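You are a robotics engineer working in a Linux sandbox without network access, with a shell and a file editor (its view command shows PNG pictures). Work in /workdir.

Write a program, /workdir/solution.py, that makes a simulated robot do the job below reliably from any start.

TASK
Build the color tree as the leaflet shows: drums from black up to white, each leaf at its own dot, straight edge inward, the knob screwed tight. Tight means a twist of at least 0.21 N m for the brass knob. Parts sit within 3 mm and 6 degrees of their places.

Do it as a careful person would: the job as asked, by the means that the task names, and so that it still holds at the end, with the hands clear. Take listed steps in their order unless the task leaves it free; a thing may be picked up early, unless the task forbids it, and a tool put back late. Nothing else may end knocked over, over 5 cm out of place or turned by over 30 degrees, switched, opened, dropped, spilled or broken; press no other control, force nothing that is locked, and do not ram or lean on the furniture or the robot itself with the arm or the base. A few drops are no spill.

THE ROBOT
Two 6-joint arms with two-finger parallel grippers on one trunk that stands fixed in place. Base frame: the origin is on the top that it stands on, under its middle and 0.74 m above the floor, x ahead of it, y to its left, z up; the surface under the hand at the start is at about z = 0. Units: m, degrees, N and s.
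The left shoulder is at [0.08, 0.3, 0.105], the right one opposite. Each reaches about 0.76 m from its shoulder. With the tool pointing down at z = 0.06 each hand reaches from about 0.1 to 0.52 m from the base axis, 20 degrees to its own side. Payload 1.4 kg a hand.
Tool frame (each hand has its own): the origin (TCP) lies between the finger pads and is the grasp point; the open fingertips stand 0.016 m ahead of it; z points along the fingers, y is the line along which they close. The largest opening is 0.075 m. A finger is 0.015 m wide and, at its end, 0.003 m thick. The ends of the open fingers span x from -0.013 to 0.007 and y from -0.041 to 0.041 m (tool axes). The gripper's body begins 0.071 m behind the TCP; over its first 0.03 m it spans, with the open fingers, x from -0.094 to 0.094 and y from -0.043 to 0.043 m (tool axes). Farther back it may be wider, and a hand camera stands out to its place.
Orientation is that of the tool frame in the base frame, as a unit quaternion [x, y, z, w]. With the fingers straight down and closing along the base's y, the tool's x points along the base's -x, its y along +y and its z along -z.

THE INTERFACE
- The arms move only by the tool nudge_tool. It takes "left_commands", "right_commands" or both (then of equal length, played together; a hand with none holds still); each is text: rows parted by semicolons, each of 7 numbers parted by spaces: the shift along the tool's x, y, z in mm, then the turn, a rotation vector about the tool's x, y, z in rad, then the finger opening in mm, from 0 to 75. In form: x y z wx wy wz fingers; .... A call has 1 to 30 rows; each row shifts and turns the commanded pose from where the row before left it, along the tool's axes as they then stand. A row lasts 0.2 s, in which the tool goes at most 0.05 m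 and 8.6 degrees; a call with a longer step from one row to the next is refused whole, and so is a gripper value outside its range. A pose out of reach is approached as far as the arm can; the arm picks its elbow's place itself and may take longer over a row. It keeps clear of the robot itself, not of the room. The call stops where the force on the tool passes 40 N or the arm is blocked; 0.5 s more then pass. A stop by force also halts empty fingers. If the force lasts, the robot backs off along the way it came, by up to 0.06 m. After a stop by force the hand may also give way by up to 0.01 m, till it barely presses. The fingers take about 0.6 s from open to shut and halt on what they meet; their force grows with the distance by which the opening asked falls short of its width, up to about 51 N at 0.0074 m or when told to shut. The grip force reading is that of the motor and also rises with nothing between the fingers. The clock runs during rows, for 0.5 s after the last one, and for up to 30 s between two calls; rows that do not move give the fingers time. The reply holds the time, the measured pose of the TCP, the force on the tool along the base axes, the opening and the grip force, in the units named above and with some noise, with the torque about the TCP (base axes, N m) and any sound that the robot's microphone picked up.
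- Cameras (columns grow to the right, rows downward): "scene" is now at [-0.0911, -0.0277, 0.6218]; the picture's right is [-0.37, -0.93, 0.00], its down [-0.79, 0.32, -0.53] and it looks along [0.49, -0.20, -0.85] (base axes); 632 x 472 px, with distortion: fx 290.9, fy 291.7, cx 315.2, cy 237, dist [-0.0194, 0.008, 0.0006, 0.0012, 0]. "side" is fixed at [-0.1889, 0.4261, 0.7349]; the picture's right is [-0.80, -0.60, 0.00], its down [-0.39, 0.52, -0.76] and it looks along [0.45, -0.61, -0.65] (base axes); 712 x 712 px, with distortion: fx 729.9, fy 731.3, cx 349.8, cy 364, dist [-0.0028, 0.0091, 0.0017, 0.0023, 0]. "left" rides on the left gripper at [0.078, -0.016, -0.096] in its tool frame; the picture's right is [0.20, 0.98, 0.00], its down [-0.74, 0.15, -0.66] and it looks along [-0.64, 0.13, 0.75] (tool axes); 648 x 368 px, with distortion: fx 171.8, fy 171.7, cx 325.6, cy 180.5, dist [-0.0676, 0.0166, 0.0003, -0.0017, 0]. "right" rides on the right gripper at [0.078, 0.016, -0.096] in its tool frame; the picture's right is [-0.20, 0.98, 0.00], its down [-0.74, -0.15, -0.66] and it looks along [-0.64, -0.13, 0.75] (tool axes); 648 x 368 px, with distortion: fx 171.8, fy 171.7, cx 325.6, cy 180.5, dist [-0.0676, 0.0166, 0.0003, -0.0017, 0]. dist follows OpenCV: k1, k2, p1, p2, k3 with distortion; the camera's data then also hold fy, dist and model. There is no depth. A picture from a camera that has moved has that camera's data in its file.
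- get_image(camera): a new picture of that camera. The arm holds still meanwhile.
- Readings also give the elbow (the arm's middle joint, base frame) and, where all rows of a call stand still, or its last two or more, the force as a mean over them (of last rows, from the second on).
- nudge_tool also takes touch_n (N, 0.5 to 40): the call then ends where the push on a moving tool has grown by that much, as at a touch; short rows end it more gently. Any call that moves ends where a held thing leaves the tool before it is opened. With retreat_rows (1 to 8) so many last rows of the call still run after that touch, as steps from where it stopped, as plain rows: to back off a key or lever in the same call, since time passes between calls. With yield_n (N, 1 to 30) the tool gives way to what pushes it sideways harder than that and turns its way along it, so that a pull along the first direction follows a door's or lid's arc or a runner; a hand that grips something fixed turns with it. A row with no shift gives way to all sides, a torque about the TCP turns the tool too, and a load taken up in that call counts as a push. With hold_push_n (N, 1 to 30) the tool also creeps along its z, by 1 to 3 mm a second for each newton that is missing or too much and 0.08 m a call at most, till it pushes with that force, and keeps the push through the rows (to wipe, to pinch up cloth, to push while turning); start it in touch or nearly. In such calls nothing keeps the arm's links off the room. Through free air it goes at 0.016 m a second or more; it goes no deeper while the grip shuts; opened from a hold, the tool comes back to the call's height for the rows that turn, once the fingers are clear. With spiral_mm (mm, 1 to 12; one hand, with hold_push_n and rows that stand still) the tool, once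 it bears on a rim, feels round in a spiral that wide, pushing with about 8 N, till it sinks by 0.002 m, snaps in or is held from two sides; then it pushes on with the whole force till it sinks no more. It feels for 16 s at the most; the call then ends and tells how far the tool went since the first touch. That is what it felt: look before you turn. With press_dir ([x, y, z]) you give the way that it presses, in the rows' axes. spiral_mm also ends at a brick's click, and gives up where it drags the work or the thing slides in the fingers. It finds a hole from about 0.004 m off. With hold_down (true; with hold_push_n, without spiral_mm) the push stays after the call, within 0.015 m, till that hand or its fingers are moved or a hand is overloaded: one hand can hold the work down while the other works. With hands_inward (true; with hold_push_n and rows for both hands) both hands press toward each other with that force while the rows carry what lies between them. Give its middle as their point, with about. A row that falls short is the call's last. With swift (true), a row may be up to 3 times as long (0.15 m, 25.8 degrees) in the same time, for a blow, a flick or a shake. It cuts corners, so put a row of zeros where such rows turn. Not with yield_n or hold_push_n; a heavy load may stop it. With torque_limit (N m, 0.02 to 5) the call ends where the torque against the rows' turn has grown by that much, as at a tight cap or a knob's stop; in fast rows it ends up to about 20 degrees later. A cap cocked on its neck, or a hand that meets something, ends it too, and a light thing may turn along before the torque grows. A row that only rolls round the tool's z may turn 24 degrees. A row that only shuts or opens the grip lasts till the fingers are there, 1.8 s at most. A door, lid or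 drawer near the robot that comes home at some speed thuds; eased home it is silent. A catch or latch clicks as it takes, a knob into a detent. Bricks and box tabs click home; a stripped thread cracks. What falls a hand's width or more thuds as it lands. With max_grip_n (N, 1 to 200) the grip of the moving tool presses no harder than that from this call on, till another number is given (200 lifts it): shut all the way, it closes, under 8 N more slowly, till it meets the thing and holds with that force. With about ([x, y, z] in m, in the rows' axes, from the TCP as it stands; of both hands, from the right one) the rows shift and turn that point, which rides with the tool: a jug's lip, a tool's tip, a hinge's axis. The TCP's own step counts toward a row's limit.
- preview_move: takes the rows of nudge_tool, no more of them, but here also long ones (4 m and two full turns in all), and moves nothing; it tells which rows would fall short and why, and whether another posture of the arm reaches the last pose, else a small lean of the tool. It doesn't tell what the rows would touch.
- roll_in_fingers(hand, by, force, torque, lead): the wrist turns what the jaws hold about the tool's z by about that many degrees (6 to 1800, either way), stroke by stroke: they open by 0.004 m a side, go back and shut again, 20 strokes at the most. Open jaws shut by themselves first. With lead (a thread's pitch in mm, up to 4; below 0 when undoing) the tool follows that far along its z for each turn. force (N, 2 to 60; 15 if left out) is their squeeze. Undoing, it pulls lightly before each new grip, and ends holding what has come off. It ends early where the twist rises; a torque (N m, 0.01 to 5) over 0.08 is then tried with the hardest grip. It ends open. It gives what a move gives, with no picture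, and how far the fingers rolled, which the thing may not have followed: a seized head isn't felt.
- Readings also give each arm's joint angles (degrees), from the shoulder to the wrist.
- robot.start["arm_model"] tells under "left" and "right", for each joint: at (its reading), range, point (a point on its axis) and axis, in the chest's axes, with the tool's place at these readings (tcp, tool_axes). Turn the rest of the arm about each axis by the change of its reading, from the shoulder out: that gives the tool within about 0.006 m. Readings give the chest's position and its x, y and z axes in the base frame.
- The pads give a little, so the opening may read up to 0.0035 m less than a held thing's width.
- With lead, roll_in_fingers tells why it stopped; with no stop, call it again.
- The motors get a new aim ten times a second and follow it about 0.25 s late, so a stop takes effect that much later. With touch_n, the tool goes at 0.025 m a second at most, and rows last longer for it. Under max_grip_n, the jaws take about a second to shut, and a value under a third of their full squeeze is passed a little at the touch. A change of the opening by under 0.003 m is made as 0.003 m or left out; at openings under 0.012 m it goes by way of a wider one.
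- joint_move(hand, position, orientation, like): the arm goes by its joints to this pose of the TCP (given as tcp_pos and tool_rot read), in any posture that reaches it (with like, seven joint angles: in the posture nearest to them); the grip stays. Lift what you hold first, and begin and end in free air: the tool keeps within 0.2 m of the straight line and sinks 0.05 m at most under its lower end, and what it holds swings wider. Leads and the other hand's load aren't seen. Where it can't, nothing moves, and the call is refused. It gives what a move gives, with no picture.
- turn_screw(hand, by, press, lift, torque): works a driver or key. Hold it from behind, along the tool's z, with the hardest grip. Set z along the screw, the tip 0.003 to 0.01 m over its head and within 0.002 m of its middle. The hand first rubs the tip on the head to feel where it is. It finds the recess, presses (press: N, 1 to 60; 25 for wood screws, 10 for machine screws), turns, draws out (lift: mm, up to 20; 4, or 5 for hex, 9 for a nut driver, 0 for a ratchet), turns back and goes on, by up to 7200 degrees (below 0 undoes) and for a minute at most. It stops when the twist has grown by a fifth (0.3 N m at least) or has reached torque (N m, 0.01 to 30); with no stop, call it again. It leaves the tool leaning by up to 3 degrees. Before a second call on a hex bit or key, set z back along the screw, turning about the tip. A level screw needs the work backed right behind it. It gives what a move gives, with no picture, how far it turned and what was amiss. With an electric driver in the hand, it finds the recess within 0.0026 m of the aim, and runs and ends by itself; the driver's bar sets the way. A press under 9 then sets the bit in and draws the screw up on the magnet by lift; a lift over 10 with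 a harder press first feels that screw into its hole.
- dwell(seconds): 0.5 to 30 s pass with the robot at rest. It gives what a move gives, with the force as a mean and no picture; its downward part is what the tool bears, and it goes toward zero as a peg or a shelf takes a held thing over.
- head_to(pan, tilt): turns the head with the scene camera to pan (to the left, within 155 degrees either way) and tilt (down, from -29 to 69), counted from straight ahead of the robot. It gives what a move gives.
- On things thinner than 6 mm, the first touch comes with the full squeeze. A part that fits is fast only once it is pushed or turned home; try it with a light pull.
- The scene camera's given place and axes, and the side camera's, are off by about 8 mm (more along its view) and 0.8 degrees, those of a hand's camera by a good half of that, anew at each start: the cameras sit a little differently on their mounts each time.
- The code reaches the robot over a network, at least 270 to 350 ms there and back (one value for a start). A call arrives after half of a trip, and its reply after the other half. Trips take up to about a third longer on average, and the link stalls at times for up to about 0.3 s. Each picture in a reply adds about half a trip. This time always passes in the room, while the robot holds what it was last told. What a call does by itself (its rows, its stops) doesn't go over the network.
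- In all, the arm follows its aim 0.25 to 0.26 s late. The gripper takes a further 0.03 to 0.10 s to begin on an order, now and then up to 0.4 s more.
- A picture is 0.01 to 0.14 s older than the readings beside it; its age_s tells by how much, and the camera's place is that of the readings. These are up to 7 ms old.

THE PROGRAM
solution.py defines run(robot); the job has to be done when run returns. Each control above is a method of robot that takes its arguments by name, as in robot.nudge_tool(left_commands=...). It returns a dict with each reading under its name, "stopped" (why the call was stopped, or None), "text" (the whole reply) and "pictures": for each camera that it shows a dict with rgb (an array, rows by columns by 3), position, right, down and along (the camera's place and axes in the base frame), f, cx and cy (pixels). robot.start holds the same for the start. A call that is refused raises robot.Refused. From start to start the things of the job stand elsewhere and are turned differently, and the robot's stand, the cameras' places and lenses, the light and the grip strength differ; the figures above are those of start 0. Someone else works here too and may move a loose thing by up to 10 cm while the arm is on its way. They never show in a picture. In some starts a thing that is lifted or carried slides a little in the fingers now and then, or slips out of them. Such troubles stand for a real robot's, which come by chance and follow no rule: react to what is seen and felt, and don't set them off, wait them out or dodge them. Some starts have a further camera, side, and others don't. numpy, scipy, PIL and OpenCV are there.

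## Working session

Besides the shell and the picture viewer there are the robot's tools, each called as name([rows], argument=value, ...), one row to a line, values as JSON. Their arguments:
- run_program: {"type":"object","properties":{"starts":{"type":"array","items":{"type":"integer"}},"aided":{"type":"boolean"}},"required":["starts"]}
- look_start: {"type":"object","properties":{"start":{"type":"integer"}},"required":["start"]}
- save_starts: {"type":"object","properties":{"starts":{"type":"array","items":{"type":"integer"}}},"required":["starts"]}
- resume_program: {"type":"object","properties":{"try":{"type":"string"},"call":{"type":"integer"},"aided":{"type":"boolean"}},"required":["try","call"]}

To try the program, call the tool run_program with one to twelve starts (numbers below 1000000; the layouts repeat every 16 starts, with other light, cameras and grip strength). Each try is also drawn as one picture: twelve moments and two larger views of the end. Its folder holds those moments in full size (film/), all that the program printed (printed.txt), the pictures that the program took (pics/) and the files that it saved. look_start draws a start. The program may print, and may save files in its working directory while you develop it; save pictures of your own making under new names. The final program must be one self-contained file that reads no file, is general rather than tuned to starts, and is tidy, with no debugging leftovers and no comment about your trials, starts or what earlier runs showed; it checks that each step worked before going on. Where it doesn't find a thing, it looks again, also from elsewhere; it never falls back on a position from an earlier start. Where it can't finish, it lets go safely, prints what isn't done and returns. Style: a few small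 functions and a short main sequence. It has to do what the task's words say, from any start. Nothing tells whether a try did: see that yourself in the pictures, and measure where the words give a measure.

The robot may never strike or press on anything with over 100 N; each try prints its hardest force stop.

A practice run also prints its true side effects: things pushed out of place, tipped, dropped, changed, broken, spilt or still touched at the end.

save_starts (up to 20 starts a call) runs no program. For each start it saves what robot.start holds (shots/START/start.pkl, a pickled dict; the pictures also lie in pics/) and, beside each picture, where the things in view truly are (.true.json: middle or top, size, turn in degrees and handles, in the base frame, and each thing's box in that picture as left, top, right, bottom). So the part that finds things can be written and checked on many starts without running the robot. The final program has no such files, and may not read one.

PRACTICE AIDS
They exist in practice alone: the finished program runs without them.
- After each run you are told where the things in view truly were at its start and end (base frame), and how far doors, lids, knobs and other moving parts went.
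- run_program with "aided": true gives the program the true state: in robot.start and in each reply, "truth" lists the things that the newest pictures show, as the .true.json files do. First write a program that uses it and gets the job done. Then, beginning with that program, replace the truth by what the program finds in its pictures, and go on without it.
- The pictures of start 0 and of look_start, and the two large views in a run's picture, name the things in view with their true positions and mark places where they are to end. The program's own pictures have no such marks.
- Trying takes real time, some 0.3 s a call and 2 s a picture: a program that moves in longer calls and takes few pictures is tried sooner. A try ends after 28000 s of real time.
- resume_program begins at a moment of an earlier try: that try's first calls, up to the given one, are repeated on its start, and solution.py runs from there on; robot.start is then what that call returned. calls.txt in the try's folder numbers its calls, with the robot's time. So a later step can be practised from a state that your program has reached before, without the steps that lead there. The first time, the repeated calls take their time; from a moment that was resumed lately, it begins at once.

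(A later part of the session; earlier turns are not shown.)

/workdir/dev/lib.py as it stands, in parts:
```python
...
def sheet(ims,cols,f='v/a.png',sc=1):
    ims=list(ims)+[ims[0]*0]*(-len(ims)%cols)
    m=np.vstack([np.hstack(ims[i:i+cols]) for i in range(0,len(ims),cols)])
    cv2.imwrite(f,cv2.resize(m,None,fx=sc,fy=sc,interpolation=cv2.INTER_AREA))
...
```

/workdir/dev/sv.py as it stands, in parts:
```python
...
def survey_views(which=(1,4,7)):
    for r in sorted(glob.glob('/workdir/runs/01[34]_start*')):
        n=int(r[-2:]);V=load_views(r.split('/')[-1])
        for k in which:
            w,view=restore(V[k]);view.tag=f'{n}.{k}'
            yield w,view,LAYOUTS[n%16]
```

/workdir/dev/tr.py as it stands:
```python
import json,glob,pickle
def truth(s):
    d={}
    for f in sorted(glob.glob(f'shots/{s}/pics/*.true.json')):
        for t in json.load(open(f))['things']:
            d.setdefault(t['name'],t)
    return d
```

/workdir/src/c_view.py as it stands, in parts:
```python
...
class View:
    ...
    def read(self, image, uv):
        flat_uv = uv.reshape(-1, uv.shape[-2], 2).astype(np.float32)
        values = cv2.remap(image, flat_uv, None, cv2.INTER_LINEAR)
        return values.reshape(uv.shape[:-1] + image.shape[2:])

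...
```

```bash
cd /workdir && cat src/g_motion.py src/h_look.py
```

```text
# ---------------------------------------------------------------- moving an arm

DRIFT = spread(.7, .17)
FRICTION = np.array([.35, .7, -.7, .7, .45, .35])
SETTLE = np.array([2.2, -2, 1.7, -1.4, 1.15, -.9, .65, -.4, 0])[:, None] * FRICTION
STIFFNESS = np.radians([80, 80, 80, 10, 10, 10])
REST = np.array([-20, -40, 85, 70, 90, 0.])


def read_pose(reply, side):
    return pose(reply[side + "_tcp_pos"], Rotation.from_quat(reply[side + "_tool_rot"]).as_matrix())


def blend(a, b, shares):
    """Poses on the straight way from a to b."""
    turned = Rotation.from_rotvec(np.outer(shares, vector(inv(a) @ b)[3:])).as_matrix()
    return pose(place(a) + np.outer(shares, place(b) - place(a)), a[:3, :3] @ turned)


def paces(a, b, step):
    """Shares of the way between two poses, so that no row goes or turns too far."""
    v = vector(inv(a) @ b)
    count = int(max(length(v[:3]) / step, length(v[3:]) / min(.11, step * 6))) + 1
    return np.arange(1, count + 1) / count


class Arm:
    """Angles are those of the motors; poses are true ones, as far as the belief knows the arm's errors."""

    def __init__(self, world, side):
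        self.world, self.side, start = world, side, world.robot.start
        self.aim = self.read = read_pose(start, side)
        self.angles = joints(side, self.read)
        self.mount = inv(self.read) @ View(start["pictures"][side]).given
        self.opening = self.width = start[side + "_gripper_width"]
        world.belief.put(side + " errors", np.r_[np.zeros(7), .1, .05, .4, .5, 0],
                         np.diag(np.r_[[2] * 6, 0, .1, .1, .2, .3, 0]) ** 2)
        world.belief.put(side, np.eye(4), DRIFT)
        world.add(side + " eye", self.mount, spread(4, .45), side)

    @property
    def load(self):
        return next((name for name in KIT if self.world.parent.get(name) == self.side), None)

    @property
    def other(self):
        return self.world.arms[OTHER[self.side]]

    def bent(self, angles, get=None):
        errors = (get or self.world.belief.values.get)(self.side + " errors")
        return angles + errors[..., :6] + errors[..., 6:] * weight_torques(self.side, angles)

    def tool(self, get=None):
        get = get or self.world.belief.values.get
        return links(self.side, self.bent(self.angles, get))[-1] @ get(self.side)

    def solve(self, poses):
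        angles = joints(self.side, poses @ inv(self.world.belief.values[self.side]))
        return 2 * angles - self.bent(angles)

    def body(self, angles=None, opening=None, load=NO_BALLS):
        angles = self.angles if angles is None else angles
        return body(self.side, self.bent(angles), 1000 * (self.width if opening is None else opening), load)

    def mask(self, view):
        back = inv(self.world.belief.values[self.side + " eye"])
        view.cover(apply(back, PALM), 2)
        for sign in (1, -1):
            for part in ([FINGER_TIP, FINGER_BACK[:3], FINGER_PAD[:3]], [FINGER_BACK[2:], FINGER_PAD[2:], FINGER_ROOT]):
                view.cover(apply(back, finger(np.vstack(part), self.width, sign)), 2)

    def arrive(self, read):
        """Takes in a new reading; what was learnt about the last place fades with the way gone."""
        moved = vector(inv(self.read) @ read)
        keep = np.exp(-length(moved[:3]) / .1 - length(moved[3:]) / .5)
        belief = self.world.belief
        belief.values[self.side] = motion(keep * vector(belief.values[self.side]))
        belief.loosen(self.side, (1 - keep ** 2) * DRIFT, keep)
        self.read, self.angles = read, joints(self.side, read)

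    def hear(self, reply):
        for side, arm in self.world.arms.items():
            arm.arrive(read_pose(reply, side))
            arm.width = reply[side + "_gripper_width"]
        self.reply = reply
        debug_reply(self, reply)  #DBG
        if reply["stopped"]:
            self.aim = self.read

    def play(self, path, **options):
        """Runs through motor angles, one set a row; tells whether it got to the end."""
        poses = links(self.side, np.clip(path, *LIMITS.T))[-1]
        for part in np.split(poses, range(30, len(poses), 30)):
            steps = vector(inv(np.concatenate([[self.aim], part[:-1]])) @ part) * [1000, 1000, 1000, 1, 1, 1]
            rows = ";".join(" ".join(f"{v:.6f}" for v in (*step, min(1000 * self.opening, 75))) for step in steps)
            self.aim = part[-1]
            self.hear(self.world.robot.nudge_tool(**{self.side + "_commands": rows}, **options))
            if self.reply["stopped"]:
                return False
        return True

    def line(self, goal, step=.015):
        target = links(self.side, self.solve(goal))[-1]
        return joints(self.side, blend(self.aim, target, paces(self.aim, target, step)))

    def finish(self, path, settle, trust=.003):
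        """A fading wiggle at the end frees the joints from their friction, so the aim's own error shows."""
        done = self.play(np.vstack([path, path[-1] + SETTLE]) if settle else path)
        if done and settle and length(place(self.aim) - place(self.read)) < trust:
            self.aim = blend(self.aim, self.read, [.7])[0]
        return done

    def go(self, goal, settle=True, step=.015):
        """Goes straight to a pose and tells how far from it the tool came to rest."""
        self.finish(self.line(goal, step), settle)
        return length(place(self.tool()) - place(goal))

    def straining(self, poses, force, spot=np.zeros(3)):
        """The motor angles at which the soft joints put a force on a spot of the tool that is at the poses."""
        angles = self.solve(poses)
        return angles + torques(self.side, links(self.side, angles), apply(poses, spot), force) / STIFFNESS

    def press(self, goal, force, spot=np.zeros(3), step=.004):
        target = links(self.side, self.straining(goal, force, spot))[-1]
        self.finish(joints(self.side, blend(self.aim, target, paces(self.aim, target, step))), True, trust=0)

    def grip(self, opening, force=200):
        self.opening = opening
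        self.play([joints(self.side, self.aim)] * 4, max_grip_n=force)

    def clearance(self, angles, opening=None, load=None, without=(), other=None, over_table=999):
        """The least gap of the arm and its load to the things, the table, itself and the other arm."""
        if load is None:
            load = carried(self.load, self.world.belief.values[self.load]) if self.load else NO_BALLS
        centres, radii = self.body(angles, opening, load)
        gaps = np.minimum(distance(centres, self.world.solids([*without, self.load])), .7 - np.abs(centres[..., 1]))
        gaps = np.minimum(gaps, np.where(np.arange(len(radii)) < over_table, centres[..., 2], 1))
        own = ball_gap(centres[..., 13:, :], radii[13:], centres[..., :5, :], radii[:5])
        return np.min([(gaps - radii)[..., 2:].min(-1), own, ball_gap(centres, radii, *self.other.body(other))], 0)

    def ease(self, poses, opening, without=(), load=None):
        """How comfortable poses are while the other arm rests: 1 is easy, and below 0 they won't do."""
        angles = self.solve(poses)
        score = np.minimum(slack(angles) - 2, 10) / 10
        fine = score > 0
        gaps = self.clearance(angles[fine], opening, load, without, other=REST, over_table=22)
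        score[fine] = np.minimum(score[fine], (gaps - .004) / .02)
        return score

    def facing(self, spot):
        return bearing(spot - arm_base(self.side))

    def sweep(self, corners, step=.035):
        """Motor angles along straight stretches in joint space, with a halt at each corner."""
        path = []
        for a, b in zip(corners, corners[1:]):
            poses = links(self.side, np.linspace(a, b, 9))[-1]
            count = int(8 * np.max(np.linalg.norm(vector(inv(poses[:-1]) @ poses[1:]).reshape(8, 2, 3), axis=2)
                                   / [step, .125])) + 1
            path += [*np.linspace(a, b, count + 1)[1:], b]

    def route(self, goal, margin=.025):
        """The shortest clear way among a number that fold the arm more or less at both ends."""
        ends = np.array([joints(self.side, self.aim), goal])
        folded = np.c_[ends[:, :1], np.tile(REST[1:], (2, 1))]
        share, scatter = self.world.chance.uniform(size=(2, 400, 2, 1))
        vias = ends + share * (folded - ends) + scatter * self.world.chance.normal(0, 12, (400, 2, 6))
        ways = [ends] + [np.vstack([ends[0], via, goal]) for via in vias[slack(vias).min(1) > 2]]
        ways.sort(key=lambda way: length(np.diff(way, axis=0) * [1, 1, 1, .5, .5, .3]).sum())
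        opening = max(self.opening, self.width)
        spots, gaps = place(links(self.side, ends)[-1]), self.clearance(ends, opening)
        for way in ways:
            path = self.sweep(way, .02)
            away = length(place(links(self.side, path)[-1])[:, None] - spots)
            if (self.clearance(path, opening) > np.minimum((gaps - .003 + .2 * away).min(1), margin)).all():
                return way
        raise Trouble("no clear way for the %s arm" % self.side)

    def travel(self, goal, settle=True):
        """Goes through free air to a pose or to motor angles."""
        if not self.finish(self.sweep(self.route(self.solve(goal) if goal.ndim == 2 else goal)), settle, trust=.03):
            raise Trouble("the %s arm was stopped" % self.side)

    def rest(self):
        if np.abs(self.angles - REST).max() > 4:
            self.travel(REST, settle=False)


def carried(name, local):
    balls = KIT[name].balls
    return np.c_[apply(local, balls[:, :3]), balls[:, 3]]


def ball_gap(centres, radii, others, other_radii):
    apart = length(centres[..., :, None, :] - others[..., None, :, :])
    return (apart - radii[:, None] - other_radii).min((-1, -2))


# ---------------------------------------------------------------- looking and calibrating

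def viewpoints(arm, spot, near, far, without=()):
    """Easy tool poses whose camera has a clear view of a spot."""
    uniform = arm.world.chance.uniform
    poses = tool(np.zeros(3), arm.facing(spot) + uniform(-60, 60, 800), uniform(10, 50, 800))
    rays = unit(np.c_[uniform(-.5, .5, 800), uniform(-.65, -.3, 800), np.ones(800)]) * uniform(near, far, (800, 1))
    poses = pose(spot - place(poses @ arm.mount @ pose(rays))) @ poses
    poses = poses[arm.ease(poses, arm.opening) > .6]
    poses = poses[arm.clearance(arm.solve(poses)) > .03]
    blocked = shadowed(spot, place(poses @ arm.mount), arm.world.solids(without), np.zeros((0, 3)), np.zeros(0))
    return poses[~blocked]


def fit_fingers(arm, view):
    view.free[2:-2, 2:-2] = 1
    return arm.world.measure(view, arm.side, finger_outline(arm.width), spread(.3, .05), .2).good


def calibrate(arm):
    """Learns the arm's errors from its fingers and from the foot's dots, seen from several sides."""
    world = arm.world
    poses = viewpoints(arm, place(world.where("foot")) + Z * FOOT_TOP, .2, .3, ["foot"])
    angles, novelty = arm.solve(poses), -length(arm.solve(poses) - arm.angles)
    good = 0
    for count in range(10):
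        best = novelty.argmax()
        arm.opening = (.075, .03)[count % 2]
        arm.travel(poses[best])
        view = world.look(arm.side)
        good += world.sight(view, "foot").good
        fit_fingers(arm, view)
        if good == 5:
            return
        apart = length(angles - angles[best])
        novelty = np.minimum(novelty, apart) if count else apart
    raise Trouble("the %s camera does not find the foot's dots" % arm.side)
```

```bash
cd /workdir && cat src/i_rounds.py src/j_leaves.py dev/dbg.py dev/x0.py dev/x3.py
```

```text
# ---------------------------------------------------------------- the drums, the disc and the knob

PINCH = np.array([0, 0, .013])


def raised(t, height):
    return pose(np.multiply.outer(height, Z)) @ t


def pinch(name, spot, heading, lean):
    """Tool poses that pinch a round part standing at the spot, the fingertips clear of what it stands on."""
    lowest = .002 + .003 * np.cos(np.radians(lean)) + .007 * np.sin(np.radians(lean))
    return raised(tool(spot, heading, lean), np.maximum(lowest, KIT[name].height / 2 - .002)) @ pose(-PINCH)


def best_headings(arm, name, spot, leans, heights, without):
    """For each lean, the easiest heading to pinch a part at the spot and at heights above it, and its ease."""
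    offsets = np.arange(-100, 101, 10)
    lean, offset = grid(leans, offsets)
    poses = pinch(name, spot, arm.facing(spot) + offset, lean)
    opening = 2 * KIT[name].radius + .02
    ease = np.min([arm.ease(raised(poses, height), opening, without) for height in heights], 0)
    ease = (ease - np.abs(offset) / 400 * (ease > 0) * ease).reshape(len(leans), -1)
    return arm.facing(spot) + offsets[ease.argmax(1)], ease.max(1)


def plan_carry(world, name):
    """The arm, the lean and the two headings with which to take a round part and set it on the rod."""
    leans, liking, plans = np.arange(5, 46, 5), 40 if name in DRUMS[:2] else 20, []
    tip = place(world.where("foot")) + Z * ROD_TOP
    on_foot = [part for part in KIT if world.parent.get(part) == "foot" and part not in HUES] + ["foot"]
    for arm in world.arms.values():
        take, take_ease = best_headings(arm, name, place(world.where(name)), leans, (0, .06), [name])
        give, give_ease = best_headings(arm, name, tip, leans, (.02, -.025), on_foot)
        ease = np.minimum(take_ease, give_ease)
        score = np.where(ease > 0, ease + 1 - np.abs(leans - liking) / 60, ease)
        plans += zip(score, [arm] * len(leans), leans, take, give)
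    score, *plan = max(plans, key=lambda plan: plan[0])
    if score <= 0:
        raise Trouble("no arm can carry the %s part to the rod" % name)
    return plan


def take_round(arm, name, heading, lean):
    world, part = arm.world, KIT[name]
    grip = lambda: pinch(name, place(world.where(name)), heading, lean)
    arm.opening = min(2 * part.radius + .025, .075)
    arm.travel(raised(grip(), .07))
    world.sight(world.look(arm.side), name)
    arm.go(raised(grip(), .025))
    world.sight(world.look(arm.side), name)
    arm.go(grip())
    world.sight(world.look(arm.side), name)
    arm.grip(0)
    say("grip", name, arm.width, mm(inv(grip()) @ arm.tool()))  #DBG
    world.fasten(name, arm.side, spread([1.5, 1.5, .5], 1))
    world.sight(world.look(arm.side), name)
    arm.go(raised(arm.tool(), .06), settle=False)


def over_rod(arm, name, heading, height):
    """The tool pose that holds a round part upright on the rod's axis, its underside at a height."""
    held = arm.world.belief.values[name]
    upright = pose(apply(arm.world.where("foot"), Z * height)) @ inv(pose(turn=held[:3, :3])) @ pose(-place(held))
    spot = apply(arm.world.where("foot"), Z * height)
    return pose(spot, turn(Z, heading - yaw(upright) + 180)) @ pose(-spot) @ upright


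def thread(arm, name, heading, seat_height):
    world = arm.world
    arm.travel(over_rod(arm, name, heading, ROD_TOP + .025))
    for height in (.006, .004):
        view = world.look(arm.side)
        world.sight(view, "foot")
        world.sight(view, name)
        arm.go(over_rod(arm, name, heading, ROD_TOP + height))
    world.look(arm.side)  #DBG
    say("over", name, mm(world.between("foot", name)()))  #DBG
    goal = over_rod(arm, name, heading, ROD_TOP - .01)
    path = arm.line(goal, .003)
    arm.play(np.vstack([path, path[-1] + SETTLE]))
    say("down", name, mm(world.between("foot", name)()))  #DBG
    world.look(arm.side)  #DBG
    lean = 180 - tilt(arm.tool())
    lowest = ROD_TOP - .065 / np.cos(np.radians(lean)) - KIT[name].height / 2
    arm.go(over_rod(arm, name, heading, max(lowest, seat_height + .002)), settle=False, step=.008)
    world.look(arm.side)  #DBG
    arm.grip(2 * KIT[name].radius + .012)
    world.add(name, pose(Z * seat_height), spread([.5, .5, 1], .5), "foot")
    arm.go(raised(arm.tool(), ROD_TOP + .04 - place(arm.tool())[2]), settle=False)
    world.sight(world.look(arm.side), name)


# ---------------------------------------------------------------- the leaves

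LEAF_OPENING = .028
FROM_INSIDE = tool((.016, 0, .118), 0, 35)


def backed(t, way):
    return t @ pose(-way * Z)


def from_outside(hue):
    """The grip on a leaf's stepped side, with no corner so deep in the jaws that it blocks them."""
    grip = tool((.052, 0, .073), 180, 52)
    return backed(grip, max(0, -apply(inv(grip), KIT[hue].corners)[:, 2].min() - .046))


def pinch_leaf(arm, hue):
    """Shuts the fingers on a leaf, which then lies in the middle plane of the jaws."""
    belief = arm.world.belief
    arm.grip(0)
    if not .0015 < arm.width < .006:
        raise Trouble("the fingers missed the %s leaf" % hue)
    arm.world.fasten(hue, arm.side, spread(0, 0))
    held = belief.values[hue]
    along, normal = unit(held[:3, 0] * [1, 0, 1]), np.sign(held[1, 1]) * Y
    belief.values[hue] = pose(place(held) * [1, 0, 1], np.c_[along, normal, np.cross(along, normal)])
    belief.loosen(hue, spread([1, .4, .7], [.3, .7, .3]), keep=np.array([1, 0, 1, 0, 1, 0]))


def take_leaf(arm, hue):
    world = arm.world
    grip = lambda: world.where(hue) @ FROM_INSIDE
    arm.opening = LEAF_OPENING
    arm.travel(grip() @ pose((.03, 0, -.07)))
    for way in (.04, 0):
        view = world.look(arm.side)
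        world.sight(view, world.parent[hue])
        world.sight(view, hue)
        arm.go(backed(grip(), way))
    world.sight(world.look(arm.side), hue)
    say("grip", hue, mm(inv(grip()) @ arm.tool()))  #DBG
    pinch_leaf(arm, hue)
    arm.go(raised(arm.tool(), .035), settle=False, step=.008)
    arm.go(world.where(hue) @ pose((-.06, 0, .03)) @ inv(world.belief.values[hue]), settle=False)
    world.sight(world.look(arm.side), hue)


def meeting_place(giver, hue):
    """A pose of the leaf in free air at which one hand can take it from the other."""
    world, taker, uniform = giver.world, giver.other, giver.world.chance.uniform
    count, held = 3000, world.belief.values[hue]
    middle = np.c_[uniform(.12, .36, count), uniform(-.15, .15, count), uniform(.12, .34, count)]
    turns = turn(Z, -90 * SIDE[giver.side] + uniform(-40, 40, count)) @ turn(Y, uniform(-25, 5, count))
    poses = pose(middle, turns) @ pose((-.035, 0, -.1))
    for ease in (lambda: giver.ease(poses @ inv(held), 0),
                 lambda: giver.ease(backed(poses @ inv(held), .05), LEAF_OPENING, [hue], NO_BALLS),
                 lambda: taker.ease(backed(poses @ from_outside(hue), .085), LEAF_OPENING, [hue], NO_BALLS),
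                 lambda: taker.ease(poses @ from_outside(hue), 0, [hue], carried(hue, inv(from_outside(hue))))):
        poses = poses[ease() > .9]
    if not len(poses):
        raise Trouble("no place for the hands to meet")
    gaps = giver.clearance(giver.solve(poses @ inv(held)), other=REST)
    return poses[np.argmax(np.minimum(gaps, .04) - .1 * place(poses)[:, 2] + .1 * place(poses)[:, 0])]


def hand_over(giver, hue):
    world, taker = giver.world, giver.other
    grip = lambda: world.where(hue) @ from_outside(hue)
    giver.travel(meeting_place(giver, hue) @ inv(world.belief.values[hue]))
    say("meet", mm(world.where(hue)))  #DBG
    world.sight(world.look(giver.side), hue)
    taker.opening = LEAF_OPENING
    taker.travel(backed(grip(), .085) @ pose(-.04 * SIDE[taker.side] * Y))
    world.belief.loosen(taker.side, spread(2, .3))
    for way in (.085, .03, 0):
        world.sight(world.look(taker.side), hue)
        taker.go(backed(grip(), way))
    world.sight(world.look(taker.side), hue)
    say("taken", hue, mm(inv(grip()) @ taker.tool()))  #DBG
    pinch_leaf(taker, hue)
    giver.grip(LEAF_OPENING)
    giver.go(backed(giver.tool(), .05), settle=False)
    world.sight(world.look(giver.side), hue)
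    world.sight(world.look(taker.side), hue)


def insert(arm, hue):
    world = arm.world
    corner = pose(TAB_OUTER * X)

    def leaf_at(out, up, lean=0):
        return world.where("foot") @ seat(hue) @ pose((out, 0, up)) @ corner @ pose(turn=turn(Y, lean)) @ inv(corner)

    def tool_at(*where):
        return leaf_at(*where) @ inv(world.belief.values[hue])

    def report(word):  #DBG
        say(word, hue, mm(inv(corner) @ inv(seat(hue)) @ world.between("foot", hue)() @ corner))  #DBG
        world.look(arm.side)  #DBG

    arm.travel(tool_at(.06, .05, 7))
    for out, up in ((.01, .028), (-.002, .020), (-.002, .020)):
        view = world.look(arm.side)
        world.sight(view, "foot")
        world.sight(view, hue)
        arm.go(tool_at(out, up, 7))
    report("over")  #DBG
    tab = apply(world.belief.values[hue], .03 * X)
    outward = leaf_at(0, 0)[:3, 0]
    arm.press(tool_at(-.002, .012, 7), -1 * Z, tab)
    report("corner")  #DBG
    arm.press(tool_at(0, .012, 0), 1 * outward - 2 * Z, tab)
    report("upright")  #DBG
    arm.press(tool_at(0, 0), -3 * Z, tab)
    report("down")  #DBG
    arm.press(tool_at(0, 0), 0 * Z, tab)
    report("eased")  #DBG
    arm.grip(.02)
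    world.add(hue, seat(hue), spread([1, .5, 1], [2, 1, 1]), "foot")
    arm.go(backed(arm.tool(), .07), settle=False)
    view = world.look(arm.side)
    world.sight(view, "foot")
    world.sight(view, hue)


def rod_grip(world, heading, lean):
    return tool(apply(world.where("foot"), Z * (ROD_TOP - .011)), heading, lean) @ pose(-.01 * Z)


def plan_stroke(world, angle):
    """The arm, lean and first heading for the longest part of a turn about the rod, and that part."""
    offsets, plans = np.arange(-90, 91, 5), []
    on_rod = ["foot"] + DRUMS
    for arm in world.arms.values():
        headings = arm.facing(place(world.where("foot"))) + offsets
        for lean in range(20, 46, 5):
            poses = rod_grip(world, headings, lean)
            ease = np.minimum(arm.ease(poses, .03, on_rod), arm.ease(raised(poses, .03), .03, on_rod))
            easy = headings[ease > .4]
            if len(easy) and np.diff(easy).max(initial=0) < 6:
                part = np.clip(angle, -np.ptp(easy), np.ptp(easy))
                plans.append((abs(part) + .1 * np.ptp(easy) - .2 * lean, arm, lean, easy.mean() - part / 2, part))
    return max(plans, key=lambda plan: plan[0])[1:]


def turn_foot(world, angle, lift=.012):
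    arm, lean, heading, angle = plan_stroke(world, angle)
    say("stroke", arm.side, lean, heading, angle, mm(world.where("foot")))  #DBG
    arm.other.rest()
    arm.opening = .03
    arm.travel(raised(rod_grip(world, heading, lean), .035))
    world.sight(world.look(arm.side), "foot")
    arm.go(rod_grip(world, heading, lean))
    arm.grip(0)
    start, weight = rod_grip(world, heading, lean), 4
    for _ in range(4):
        arm.press(raised(start, lift), weight * Z, .01 * Z)
        missing = lift - place(arm.tool())[2] + place(start)[2]
        say("lift", weight, mm(inv(pose(place(start))) @ arm.tool() @ inv(pose(turn=start[:3, :3]))))  #DBG
        if abs(missing) < .003:
            break
        weight += 300 * missing
    world.look(arm.side)  #DBG
    headings = heading + np.linspace(0, angle, int(abs(angle) / 4) + 2)
    arm.finish(arm.straining(raised(rod_grip(world, headings, lean), lift), weight * Z, .01 * Z), True, trust=0)
    end = rod_grip(world, headings[-1], lean)
    say("swung", weight, mm(inv(pose(place(end))) @ arm.tool() @ inv(pose(turn=end[:3, :3]))))  #DBG
    world.look(arm.side)  #DBG
    arm.press(end, 0 * Z)
    say("set", weight, mm(inv(pose(place(end))) @ arm.tool() @ inv(pose(turn=end[:3, :3]))))  #DBG
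    arm.grip(.03)
    world.belief.values["foot"] = world.where("foot") @ flat(0, 0, angle)
    world.belief.loosen("foot", spread([5, 5, 0], [0, 0, 6]))
    arm.go(raised(arm.tool(), .035), settle=False)
    world.sight(world.look(arm.side), "foot")
    say("turned", mm(world.where("foot")), DBG["truth"].get("color tree foot"))  #DBG



import pickle, time, traceback, os
np.set_printoptions(precision=1,suppress=True,linewidth=200)
DBG={'ims':[],'log':[],'truth':{},'n':0,'t':0,'calls':0,'views':[]}
NAMES={'foot':'color tree foot','disc':'top disc','knob':'brass knob'}|{d:d+' drum' for d in DRUMS}|{h:h+' hue leaf' for h in HUES}
def true_pose(name,t):
    k=KIT[name]
    if name in HUES: return flat(t[0],t[1],t[3],t[2])@pose((-k.widths.max()/2,0,-LEAF_HEIGHT/2))
    return flat(t[0],t[1],t[3],t[2]-(ROD_TOP/2 if name=='foot' else k.height/2))
def layout_of(start):
    f=[t for t in start['truth'] if t['name']=='color tree foot'][0]
    return min(LAYOUTS,key=lambda l:length(np.array(l['color tree foot'][:2])-f['centre'][:2]))
def seed(world,lay,noise=.006):
    rng=np.random.default_rng(1)
    for n in NAMES:
        if n in HUES: continue
        T=true_pose(n,lay[NAMES[n]]);T[2,3]=0;T[:2,3]+=rng.normal(size=2)*noise
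        world.add(n,T,spread([9,9,.2],[.1,.1,2 if n=='foot' else 0]))
    for side,hs in (('left',['green','red','purple','yellow']),('right',['blue','pink','orange','teal'])):
        T=true_pose(hs[1],lay[NAMES[hs[1]]])@inv(Holder.seats[1]);T[2,3]=0;T[:2,3]+=rng.normal(size=2)*noise
        world.add(side+' holder',T,spread([9,9,.2],[.1,.1,2]))
        for h,s in zip(hs,Holder.seats): world.add(h,s,spread([1,.4,.5],[3,1,.5]),side+' holder')
def note(*a):
    s=' '.join(f'{x:.3f}' if isinstance(x,float) else str(x) for x in a)
    DBG['log'].append(f"[{DBG['t']:.0f}s c{DBG['calls']}] "+s)
def say(*a):
    note(*a);print(DBG['log'][-1])
def debug_look(world,view,reply):
    DBG['calls']+=1;DBG['n']+=1;view.n=DBG['n']
    view.truth={t['name']:[*t['centre'],t['yaw'],t['tilt']] for t in reply.get('truth') or []}
    DBG['truth'].update(view.truth)
    pic=dict(reply['pictures'][view.camera])
    DBG['views'].append(dict(n=view.n,camera=view.camera,picture=pic,truth=view.truth,values=dict(world.belief.values),parent=dict(world.parent),
        where={k:world.where(k) for k in [*world.parent,*SIDE]},angles={s:a.angles for s,a in world.arms.items()},width={s:a.width for s,a in world.arms.items()},cov=world.belief.cov.astype(np.float32),rows=dict(world.belief.rows)))
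def mm(T): v=vector(T);return np.r_[v[:3]*1000,np.degrees(v[3:])]
def debug_fit(world,view,name,fit,expected):
    n=getattr(view,'n',0);txt=f'{n} {view.camera[0]} {name} {fit.match:.2f}/{fit.count}'
    t=getattr(view,'truth',{}).get(NAMES.get(name));extra=''
    if t and fit.count:
        T=true_pose(name,t);e=mm(inv(T)@view.pose@fit.seen);extra=f' vs truth {(place(view.pose@fit.seen)-place(T))*1000} {e[3:] if name in HUES or name=="foot" else ""} tilt {t[4]}'
    note('  fit',txt,'' if fit.good else 'BAD','inn',mm(inv(expected)@fit.seen),extra)
    uv=getattr(fit,'uv',view.pixels(place(expected)[None]));ag=getattr(fit,'agree',[0])
    ins=uv[(uv>0).all(1)&(uv<view.rgb.shape[1::-1]).all(1)]
    if not len(ins): ins=np.array([view.centre])
    lo,hi=ins.min(0),ins.max(0);half=max(((hi-lo)/2).max()+10,30);sc=150/half;c=(lo+hi)/2
    M=np.array([[sc,0,150-sc*c[0]],[0,sc,150-sc*c[1]]])
    v=cv2.warpAffine(view.rgb[...,::-1].clip(0,255).astype(np.uint8),M,(300,300),flags=cv2.INTER_CUBIC)
    m=cv2.warpAffine(view.free,M,(300,300))<.5;v[m]=v[m]*.8+[40,0,0]
    for u,w in zip(uv,ag): cv2.circle(v,tuple((M@[*u,1]).round().astype(int).clip(-9999,9999)),1,(0,255,0) if w>.35 else (0,0,255),-1)
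    cv2.putText(v,txt,(3,13),0,.45,(0,255,255) if fit.good else (0,0,255),1)
    DBG['ims'].append(v)
def debug_reply(arm,reply):
    DBG['t']=reply['time_s'];DBG['calls']+=1
    heard=[l for l in reply['text'].split('\n') if 'heard' in l]
    s=arm.side
    note('    ',s,'at',(place(arm.read)*1000).round(),'err',(place(arm.read)-place(arm.aim))*1000,f'{np.degrees(length(vector(inv(arm.aim)@arm.read)[3:])):.1f}','F',np.array(reply[s+'_contact_force']),'M',reply[s+'_moment'],'w',reply[s+'_gripper_width'],reply[s+'_grip_force'])
    DBG.setdefault('replies',[]).append(dict(n=DBG['calls'],side=s,aim=arm.aim,read=arm.read,F=reply[s+'_contact_force'],M=reply[s+'_moment'],text=reply['text'][:1500]))
    if heard or reply['stopped']: say('  !',s,heard,reply['stopped'])
def debug_dump():
    open('log.txt','w').write('\n'.join(DBG['log'])+'\n')
    ims=DBG['ims']
    for k in range(0,len(ims),20):
        p=ims[k:k+20];p=p+[p[0]*0]*(-len(p)%5)
        cv2.imwrite(f'fits{k//20:02d}.jpg',np.vstack([np.hstack(p[i:i+5]) for i in range(0,len(p),5)]),[1,90])
    for v in DBG['views']: v['picture']['rgb']=cv2.imencode('.png',v['picture']['rgb'])[1]
    pickle.dump(DBG.get('replies'),open('replies.pkl','wb'))
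    pickle.dump(DBG['views'],open('views.pkl','wb'))
def guarded(f):
    def run(robot):
        try: f(robot)
        except Exception: say(traceback.format_exc()[-700:])
        say('cpu',time.process_time());debug_dump()
    return run
def begin(robot):
    world=World(robot)
    for arm in world.arms.values():
        arm.go(tool(place(arm.tool())+.1*Z,0 if arm.side=='left' else -20,30),settle=False,step=.03)
    seed(world,layout_of(robot.start))
    for arm in world.arms.values(): arm.rest()
    for arm in world.arms.values():
        calibrate(arm);arm.rest()
    return world
@guarded
def run(robot):
    world=begin(robot)
    z=FOOT_TOP
    for name in DRUMS+['disc']:
        arm,lean,take,give=plan_carry(world,name)
        world.arms[OTHER[arm.side]].rest()
        take_round(arm,name,take,lean)
        thread(arm,name,give,z);z+=KIT[name].height
    name='knob'
    arm,lean,take,give=plan_carry(world,name)
    lean=30
    say(name,arm.side,lean,take,give)
    arm.other.rest()
    take_round(arm,name,take,lean)
    mid=arm.facing(place(world.where('foot')))
    say('ease',[ (h,float(arm.ease(over_rod(arm,name,mid+h,.175)[None],.05,['foot','disc']+DRUMS)[0].round(1))) for h in range(-80,81,20)])
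    h0,h1=mid+45,mid-45
    arm.travel(over_rod(arm,name,h0,ROD_TOP+.025))
    for height in (.006,.004):
        view=world.look(arm.side);world.sight(view,'foot');world.sight(view,name)
        arm.go(over_rod(arm,name,h0,ROD_TOP+height))
    def rep(w):
        r=arm.reply;T=inv(pose(place(world.where('foot'))))@world.where(name)
        say(w,(place(T)*1000),f'tilt {tilt(T):.1f} lag {yaw(arm.read@inv(arm.aim)):.1f} Mz',r[arm.side+'_moment'][2],'Fz',r[arm.side+'_contact_force'][2])
    rep('over')
    spot=place(world.belief.values[name])
    arm.press(over_rod(arm,name,h0,ROD_TOP-.003),-1.5*Z,spot);rep('on');world.look(arm.side)
    for k in range(40):
        height=place(world.between('foot',name)())[2]
        path=arm.straining(np.array([over_rod(arm,name,h,height) for h in np.linspace(h0,h1,19)]),-1.5*Z,spot)
        arm.play(arm.line(links(arm.side,arm.bent(path[0]))[-1]@world.belief.values[arm.side]))
        done=arm.play(np.vstack([path,path[-1:]]),torque_limit=.3);rep(f'turn{k}')
        if not done: break
        arm.press(over_rod(arm,name,h1,place(world.between('foot',name)())[2]),0*Z)
        height=place(world.between('foot',name)())[2]
        arm.grip(.045)
        arm.finish(arm.solve(np.array([over_rod(arm,name,h,height) for h in np.linspace(h1,h0,15)])),True)
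        if k%4==0:
            v=world.look(arm.side);say('truth',v.truth.get('brass knob'),v.truth.get('color tree foot'))
        arm.grip(0)
    v=world.look(arm.side);say('truth',v.truth.get('brass knob'),v.truth.get('color tree foot'))
    say(arm.reply['text'][:400])
    arm.grip(.05)
    arm.go(raised(arm.tool(),.04));arm.rest()
    world.look('scene')
```

```bash
cd /workdir && cat dev/lib.py dev/sv.py dev/x5.py dev/x2.py; head -c 1500 dev/layouts.py; ls runs runs/013_start16 runs/013_start16/pics; ls shots/0 shots/0/pics
```

```text
import sys,glob,pickle,json
sys.path.insert(0,'/workdir/dev')
for _f in sorted(glob.glob('/workdir/src/[a-y]_*.py')): exec(compile(open(_f).read(),_f,'exec'))
for _f in ('layouts','dbg'): exec(compile(open(f'/workdir/dev/{_f}.py').read(),_f+'.py','exec'))
np.set_printoptions(precision=2,suppress=True,linewidth=200)
from tr import truth
def draw(view,fits,size=(175,125),sc=4,txt=''):
    v=cv2.resize(view.rgb[...,::-1].clip(0,255).astype(np.uint8),None,fx=sc,fy=sc,interpolation=cv2.INTER_CUBIC)
    m=cv2.resize(view.free,None,fx=sc,fy=sc)<.5;v[m]=v[m]*.7+[60,0,0]
    fits=[f for f in fits if hasattr(f,'uv')]
    for f in fits:
        for u,w in zip(f.uv,f.agree): cv2.circle(v,tuple(((u+.5)*sc-.5).round().astype(int).clip(-9999,9999)),1,(0,255,0) if w>.35 else (0,0,255),-1)
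    c=np.clip(np.median(fits[0].uv,0),0,view.rgb.shape[1::-1])*sc if fits else np.array(v.shape[1::-1])/2
    v=cv2.getRectSubPix(v,(size[0]*sc,size[1]*sc),tuple(map(float,c.round())))
    cv2.putText(v,txt,(4,14),0,.5,(0,255,255),1)
    return v
def sheet(ims,cols,f='v/a.png',sc=1):
    ims=list(ims)+[ims[0]*0]*(-len(ims)%cols)
    m=np.vstack([np.hstack(ims[i:i+cols]) for i in range(0,len(ims),cols)])
    cv2.imwrite(f,cv2.resize(m,None,fx=sc,fy=sc,interpolation=cv2.INTER_AREA))
def tcp_of(rd,h): return pose(rd[h+'_tcp_pos'],Rotation.from_quat(rd[h+'_tool_rot']).as_matrix())
def adjoint(t):
    out = np.kron(np.eye(2), t[:3, :3])
    out[:3, 3:] = np.cross(t[:3, 3], t[:3, :3].T).T
    return out

class Fake:
    """kinematic stand-in"""
    def __init__(s,n): s.start=pickle.load(open(f'/workdir/shots/{n}/start.pkl','rb'))
def fake_world(n):
    w=World(Fake(n));seed(w,LAYOUTS[n%16],0)
    for a in w.arms.values(): a.angles=REST;a.aim=a.read=links(a.side,a.angles)[-1]
    return w
def load_views(run):
    V=pickle.load(open(f'/workdir/runs/{run}/views.pkl','rb'))
    for v in V: v['picture']['rgb']=cv2.imdecode(v['picture']['rgb'],1)
    return {v['n']:v for v in V}
def crop(v,box=None,sc=1,g=1):
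    im=v['picture']['rgb'][...,::-1]
    if box: im=im[box[1]:box[3],box[0]:box[2]]
    im=cv2.resize((255*(im/255)**g).astype(np.uint8),None,fx=sc,fy=sc,interpolation=cv2.INTER_CUBIC)
    cv2.putText(im,str(v['n']),(4,14),0,.5,(0,255,255),1)
    return im
def restore(v):
    w=fake_world(1);w.belief.values=dict(v['values']);w.parent=dict(v['parent']);w.belief.cov=v['cov'].astype(float);w.belief.rows=v['rows']
    for s,a in w.arms.items(): a.angles=v['angles'][s];a.width=v['width'][s]
    view=View(v['picture']);view.camera=v['camera']
    if view.camera!='scene': w.arms[view.camera].mask(view)
    view.pose=w.where(view.camera+' eye');return w,view
exec(open('/workdir/dev/lib.py').read())
def survey_views(which=(1,4,7)):
    for r in sorted(glob.glob('/workdir/runs/01[34]_start*')):
        n=int(r[-2:]);V=load_views(r.split('/')[-1])
        for k in which:
            w,view=restore(V[k]);view.tag=f'{n}.{k}'
            yield w,view,LAYOUTS[n%16]
@guarded
def run(robot):
    world=World(robot)
    for arm in world.arms.values():
        spot=place(arm.tool())
        arm.go(tool(spot+.12*Z,arm.facing(spot),35),settle=False,step=.03)
    for k,(j1,pan) in enumerate(((-20,0),(25,-20),(-65,20))):
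        for arm in world.arms.values():
            arm.finish(arm.sweep([joints(arm.side,arm.aim),np.r_[j1,REST[1:]]]),True,.03)
        robot.head_to(pan=pan,tilt=62)
        for c in ('scene','left','right'): world.look(c)
def face_on(arm,hue):
    world=arm.world
    spot=apply(world.where(hue),(.03,0,.06))
    poses=viewpoints(arm,spot,.13,.2,[hue])
    d=unit(place(poses@arm.mount)-spot)@world.where(hue)[:3,1]
    arm.travel(poses[np.abs(d).argmax()]);say('face on',np.abs(d).max())
    world.sight(world.look(arm.side),hue)
@guarded
def run(robot):
    world=begin(robot)
    for hue in ('teal','yellow','orange'):
        giver=world.arms[world.parent[hue].split()[0]];taker=giver.other
        want=taker.facing(place(world.where('foot')))+180+10*SIDE[taker.side]
        while abs(need:=wrap(want-yaw(world.where('foot')@seat(hue))))>30:
            turn_foot(world,need)
        taker.rest()
        take_leaf(giver,hue)
        hand_over(giver,hue)
        try: face_on(giver,hue)
        except Exception as e: say('no face',e)
        giver.rest()
        insert(taker,hue)
        taker.rest()
    world.look('scene')
LAYOUTS=[{'color tree foot': [0.284, -0.171, 0.087, 177.0, 0], 'black drum': [0.264, -0.345, 0.016, 128.0, 0], 'dark grey drum': [0.125, 0.059, 0.014, 165.0, 0], 'light grey drum': [0.25, -0.424, 0.016, 37.0, 0], 'white drum': [0.23, -0.03, 0.015, 175.0, 0], 'green hue leaf': [0.425, 0.122, 0.075, 24.0, 1], 'red hue leaf': [0.444, 0.08, 0.076, 24.0, 0], 'purple hue leaf': [0.463, 0.039, 0.076, 24.0, 0], 'yellow hue leaf': [0.482, -0.003, 0.075, 24.0, 1], 'blue hue leaf': [0.376, -0.348, 0.076, 35.0, 0], 'pink hue leaf': [0.404, -0.387, 0.075, 34.0, 1], 'orange hue leaf': [0.43, -0.423, 0.075, 35.0, 1], 'teal hue leaf': [0.448, -0.467, 0.075, 35.0, 1], 'top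 disc': [0.238, 0.185, 0.007, -54.0, 0], 'brass knob': [0.296, -0.579, 0.009, 91.0, 0]}, {'color tree foot': [0.361, 0.021, 0.087, 168.0, 0], 'black drum': [0.231, -0.156, 0.016, 64.0, 0], 'dark grey drum': [0.227, 0.193, 0.014, -80.0, 0], 'light grey drum': [0.145, -0.219, 0.016, 146.0, 0], 'white drum': [0.188, 0.12, 0.015, -34.0, 0], 'green hue leaf': [0.386, 0.323, 0.075, 2.0, 1], 'red hue leaf': [0.387, 0.277, 0.076, 2.0, 0], 'purple hue leaf': [0.389, 0.231, 0.076, 2.0, 0], 'yellow hue leaf': [0.391, 0.185, 0.075, 2.0, 1], 'blue hue leaf': [0.472, -0.14, 0.076, -1.0, 0], 'pink hue leaf': [0.472, -0.186, 0.075, -1.0, 1], 'orange hue leaf': [0.471, -0.232, 0.075, -1.0, 1], 'teal hue leaf': [0.46, -0.283, 0.075, -1.0, 5], 'top disc': [0.256, 0.312, 0.007, 62.0, 0], 'brass knob': [0.313, -0.173, 0.009, -155.0, 0]}, {'colorruns:
002_start3
003_start2
004_start3
005_start2
006_start1
006_start4
006_start9
007_start1
007_start4
008_start1
009_start1
010_start1
011_start1
012_start1
013_start16
013_start17
013_start18
013_start19
013_start20
013_start21
013_start22
013_start23
014_start24
014_start25
014_start26
014_start27
014_start28
014_start29
014_start30
014_start31

runs/013_start16:
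calls.txt
film
film.png
log.txt
pics
printed.txt
replies.pkl
solution.py
views.pkl

runs/013_start16/pics:
000_left.json
000_left.png
000_right.json
000_right.png
000_scene.json
000_scene.png
000_side.json
000_side.png
008_scene.json
008_scene.png
009_left.json
009_left.png
010_right.json
010_right.png
016_scene.json
016_scene.png
017_left.json
017_left.png
018_right.json
018_right.png
024_scene.json
024_scene.png
025_left.json
025_left.png
026_right.json
026_right.png
shots/0:
pics
start.pkl

shots/0/pics:
000_left.json
000_left.png
000_left.true.json
000_right.json
000_right.png
000_right.true.json
000_scene.json
000_scene.png
000_scene.true.json
000_side.json
000_side.png
000_side.true.json
```

View /workdir/start0/pics/000_scene.png

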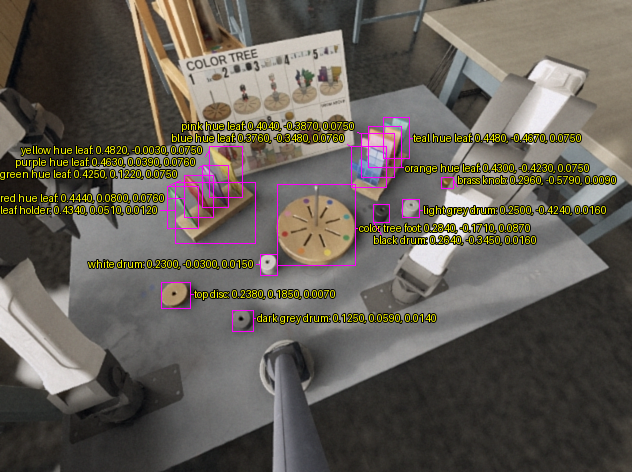

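```bash
cd /workdir && cat > dev/t8.py <<'E'
exec(open('/workdir/dev/sv.py').read())
ims=[]
for w,view,lay in survey_views((1,)):
    im=view.rgb[...,::-1].clip(0,255).astype(np.uint8)
    ims.append(cv2.resize(im[20:380],(480,273),interpolation=cv2.INTER_AREA))
sheet(ims,4)
E
python3 dev/t8.py; cat shots/0/pics/000_scene.true.json | head -c 1200
```

```text
{"time_s": 0.0, "things": [{"name": "color tree foot", "centre": [0.284, -0.171, 0.087], "size": [0.196, 0.196, 0.173], "yaw": 177.0, "tilt": 0, "foot_top_z": [0.0, 0.173], "box": [277, 184, 355, 265]}, {"name": "black drum", "centre": [0.264, -0.345, 0.016], "size": [0.038, 0.038, 0.031], "yaw": 128.0, "tilt": 0, "foot_top_z": [0.0, 0.031], "box": [373, 204, 389, 222]}, {"name": "dark grey drum", "centre": [0.125, 0.059, 0.014], "size": [0.038, 0.038, 0.028], "yaw": 165.0, "tilt": 0, "foot_top_z": [0.0, 0.028], "box": [232, 310, 253, 331]}, {"name": "light grey drum", "centre": [0.25, -0.424, 0.016], "size": [0.038, 0.038, 0.032], "yaw": 37.0, "tilt": 0, "foot_top_z": [0.0, 0.032], "box": [402, 199, 419, 217]}, {"name": "white drum", "centre": [0.23, -0.03, 0.015], "size": [0.038, 0.038, 0.029], "yaw": 175.0, "tilt": 0, "foot_top_z": [0.0, 0.029], "box": [260, 254, 277, 275]}, {"name": "green hue leaf", "centre": [0.425, 0.122, 0.075], "size": [0.084, 0.004, 0.132], "yaw": 24.0, "tilt": 1, "foot_top_z": [0.008, 0.142], "box": [167, 186, 198, 228]}, {"name": "red hue leaf", "centre": [0.444, 0.08, 0.076], "size": [0.084, 0.004, 0.132], "yaw": 24.0, "tilt": 0, "foot_top_z": [0.01, 0
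```

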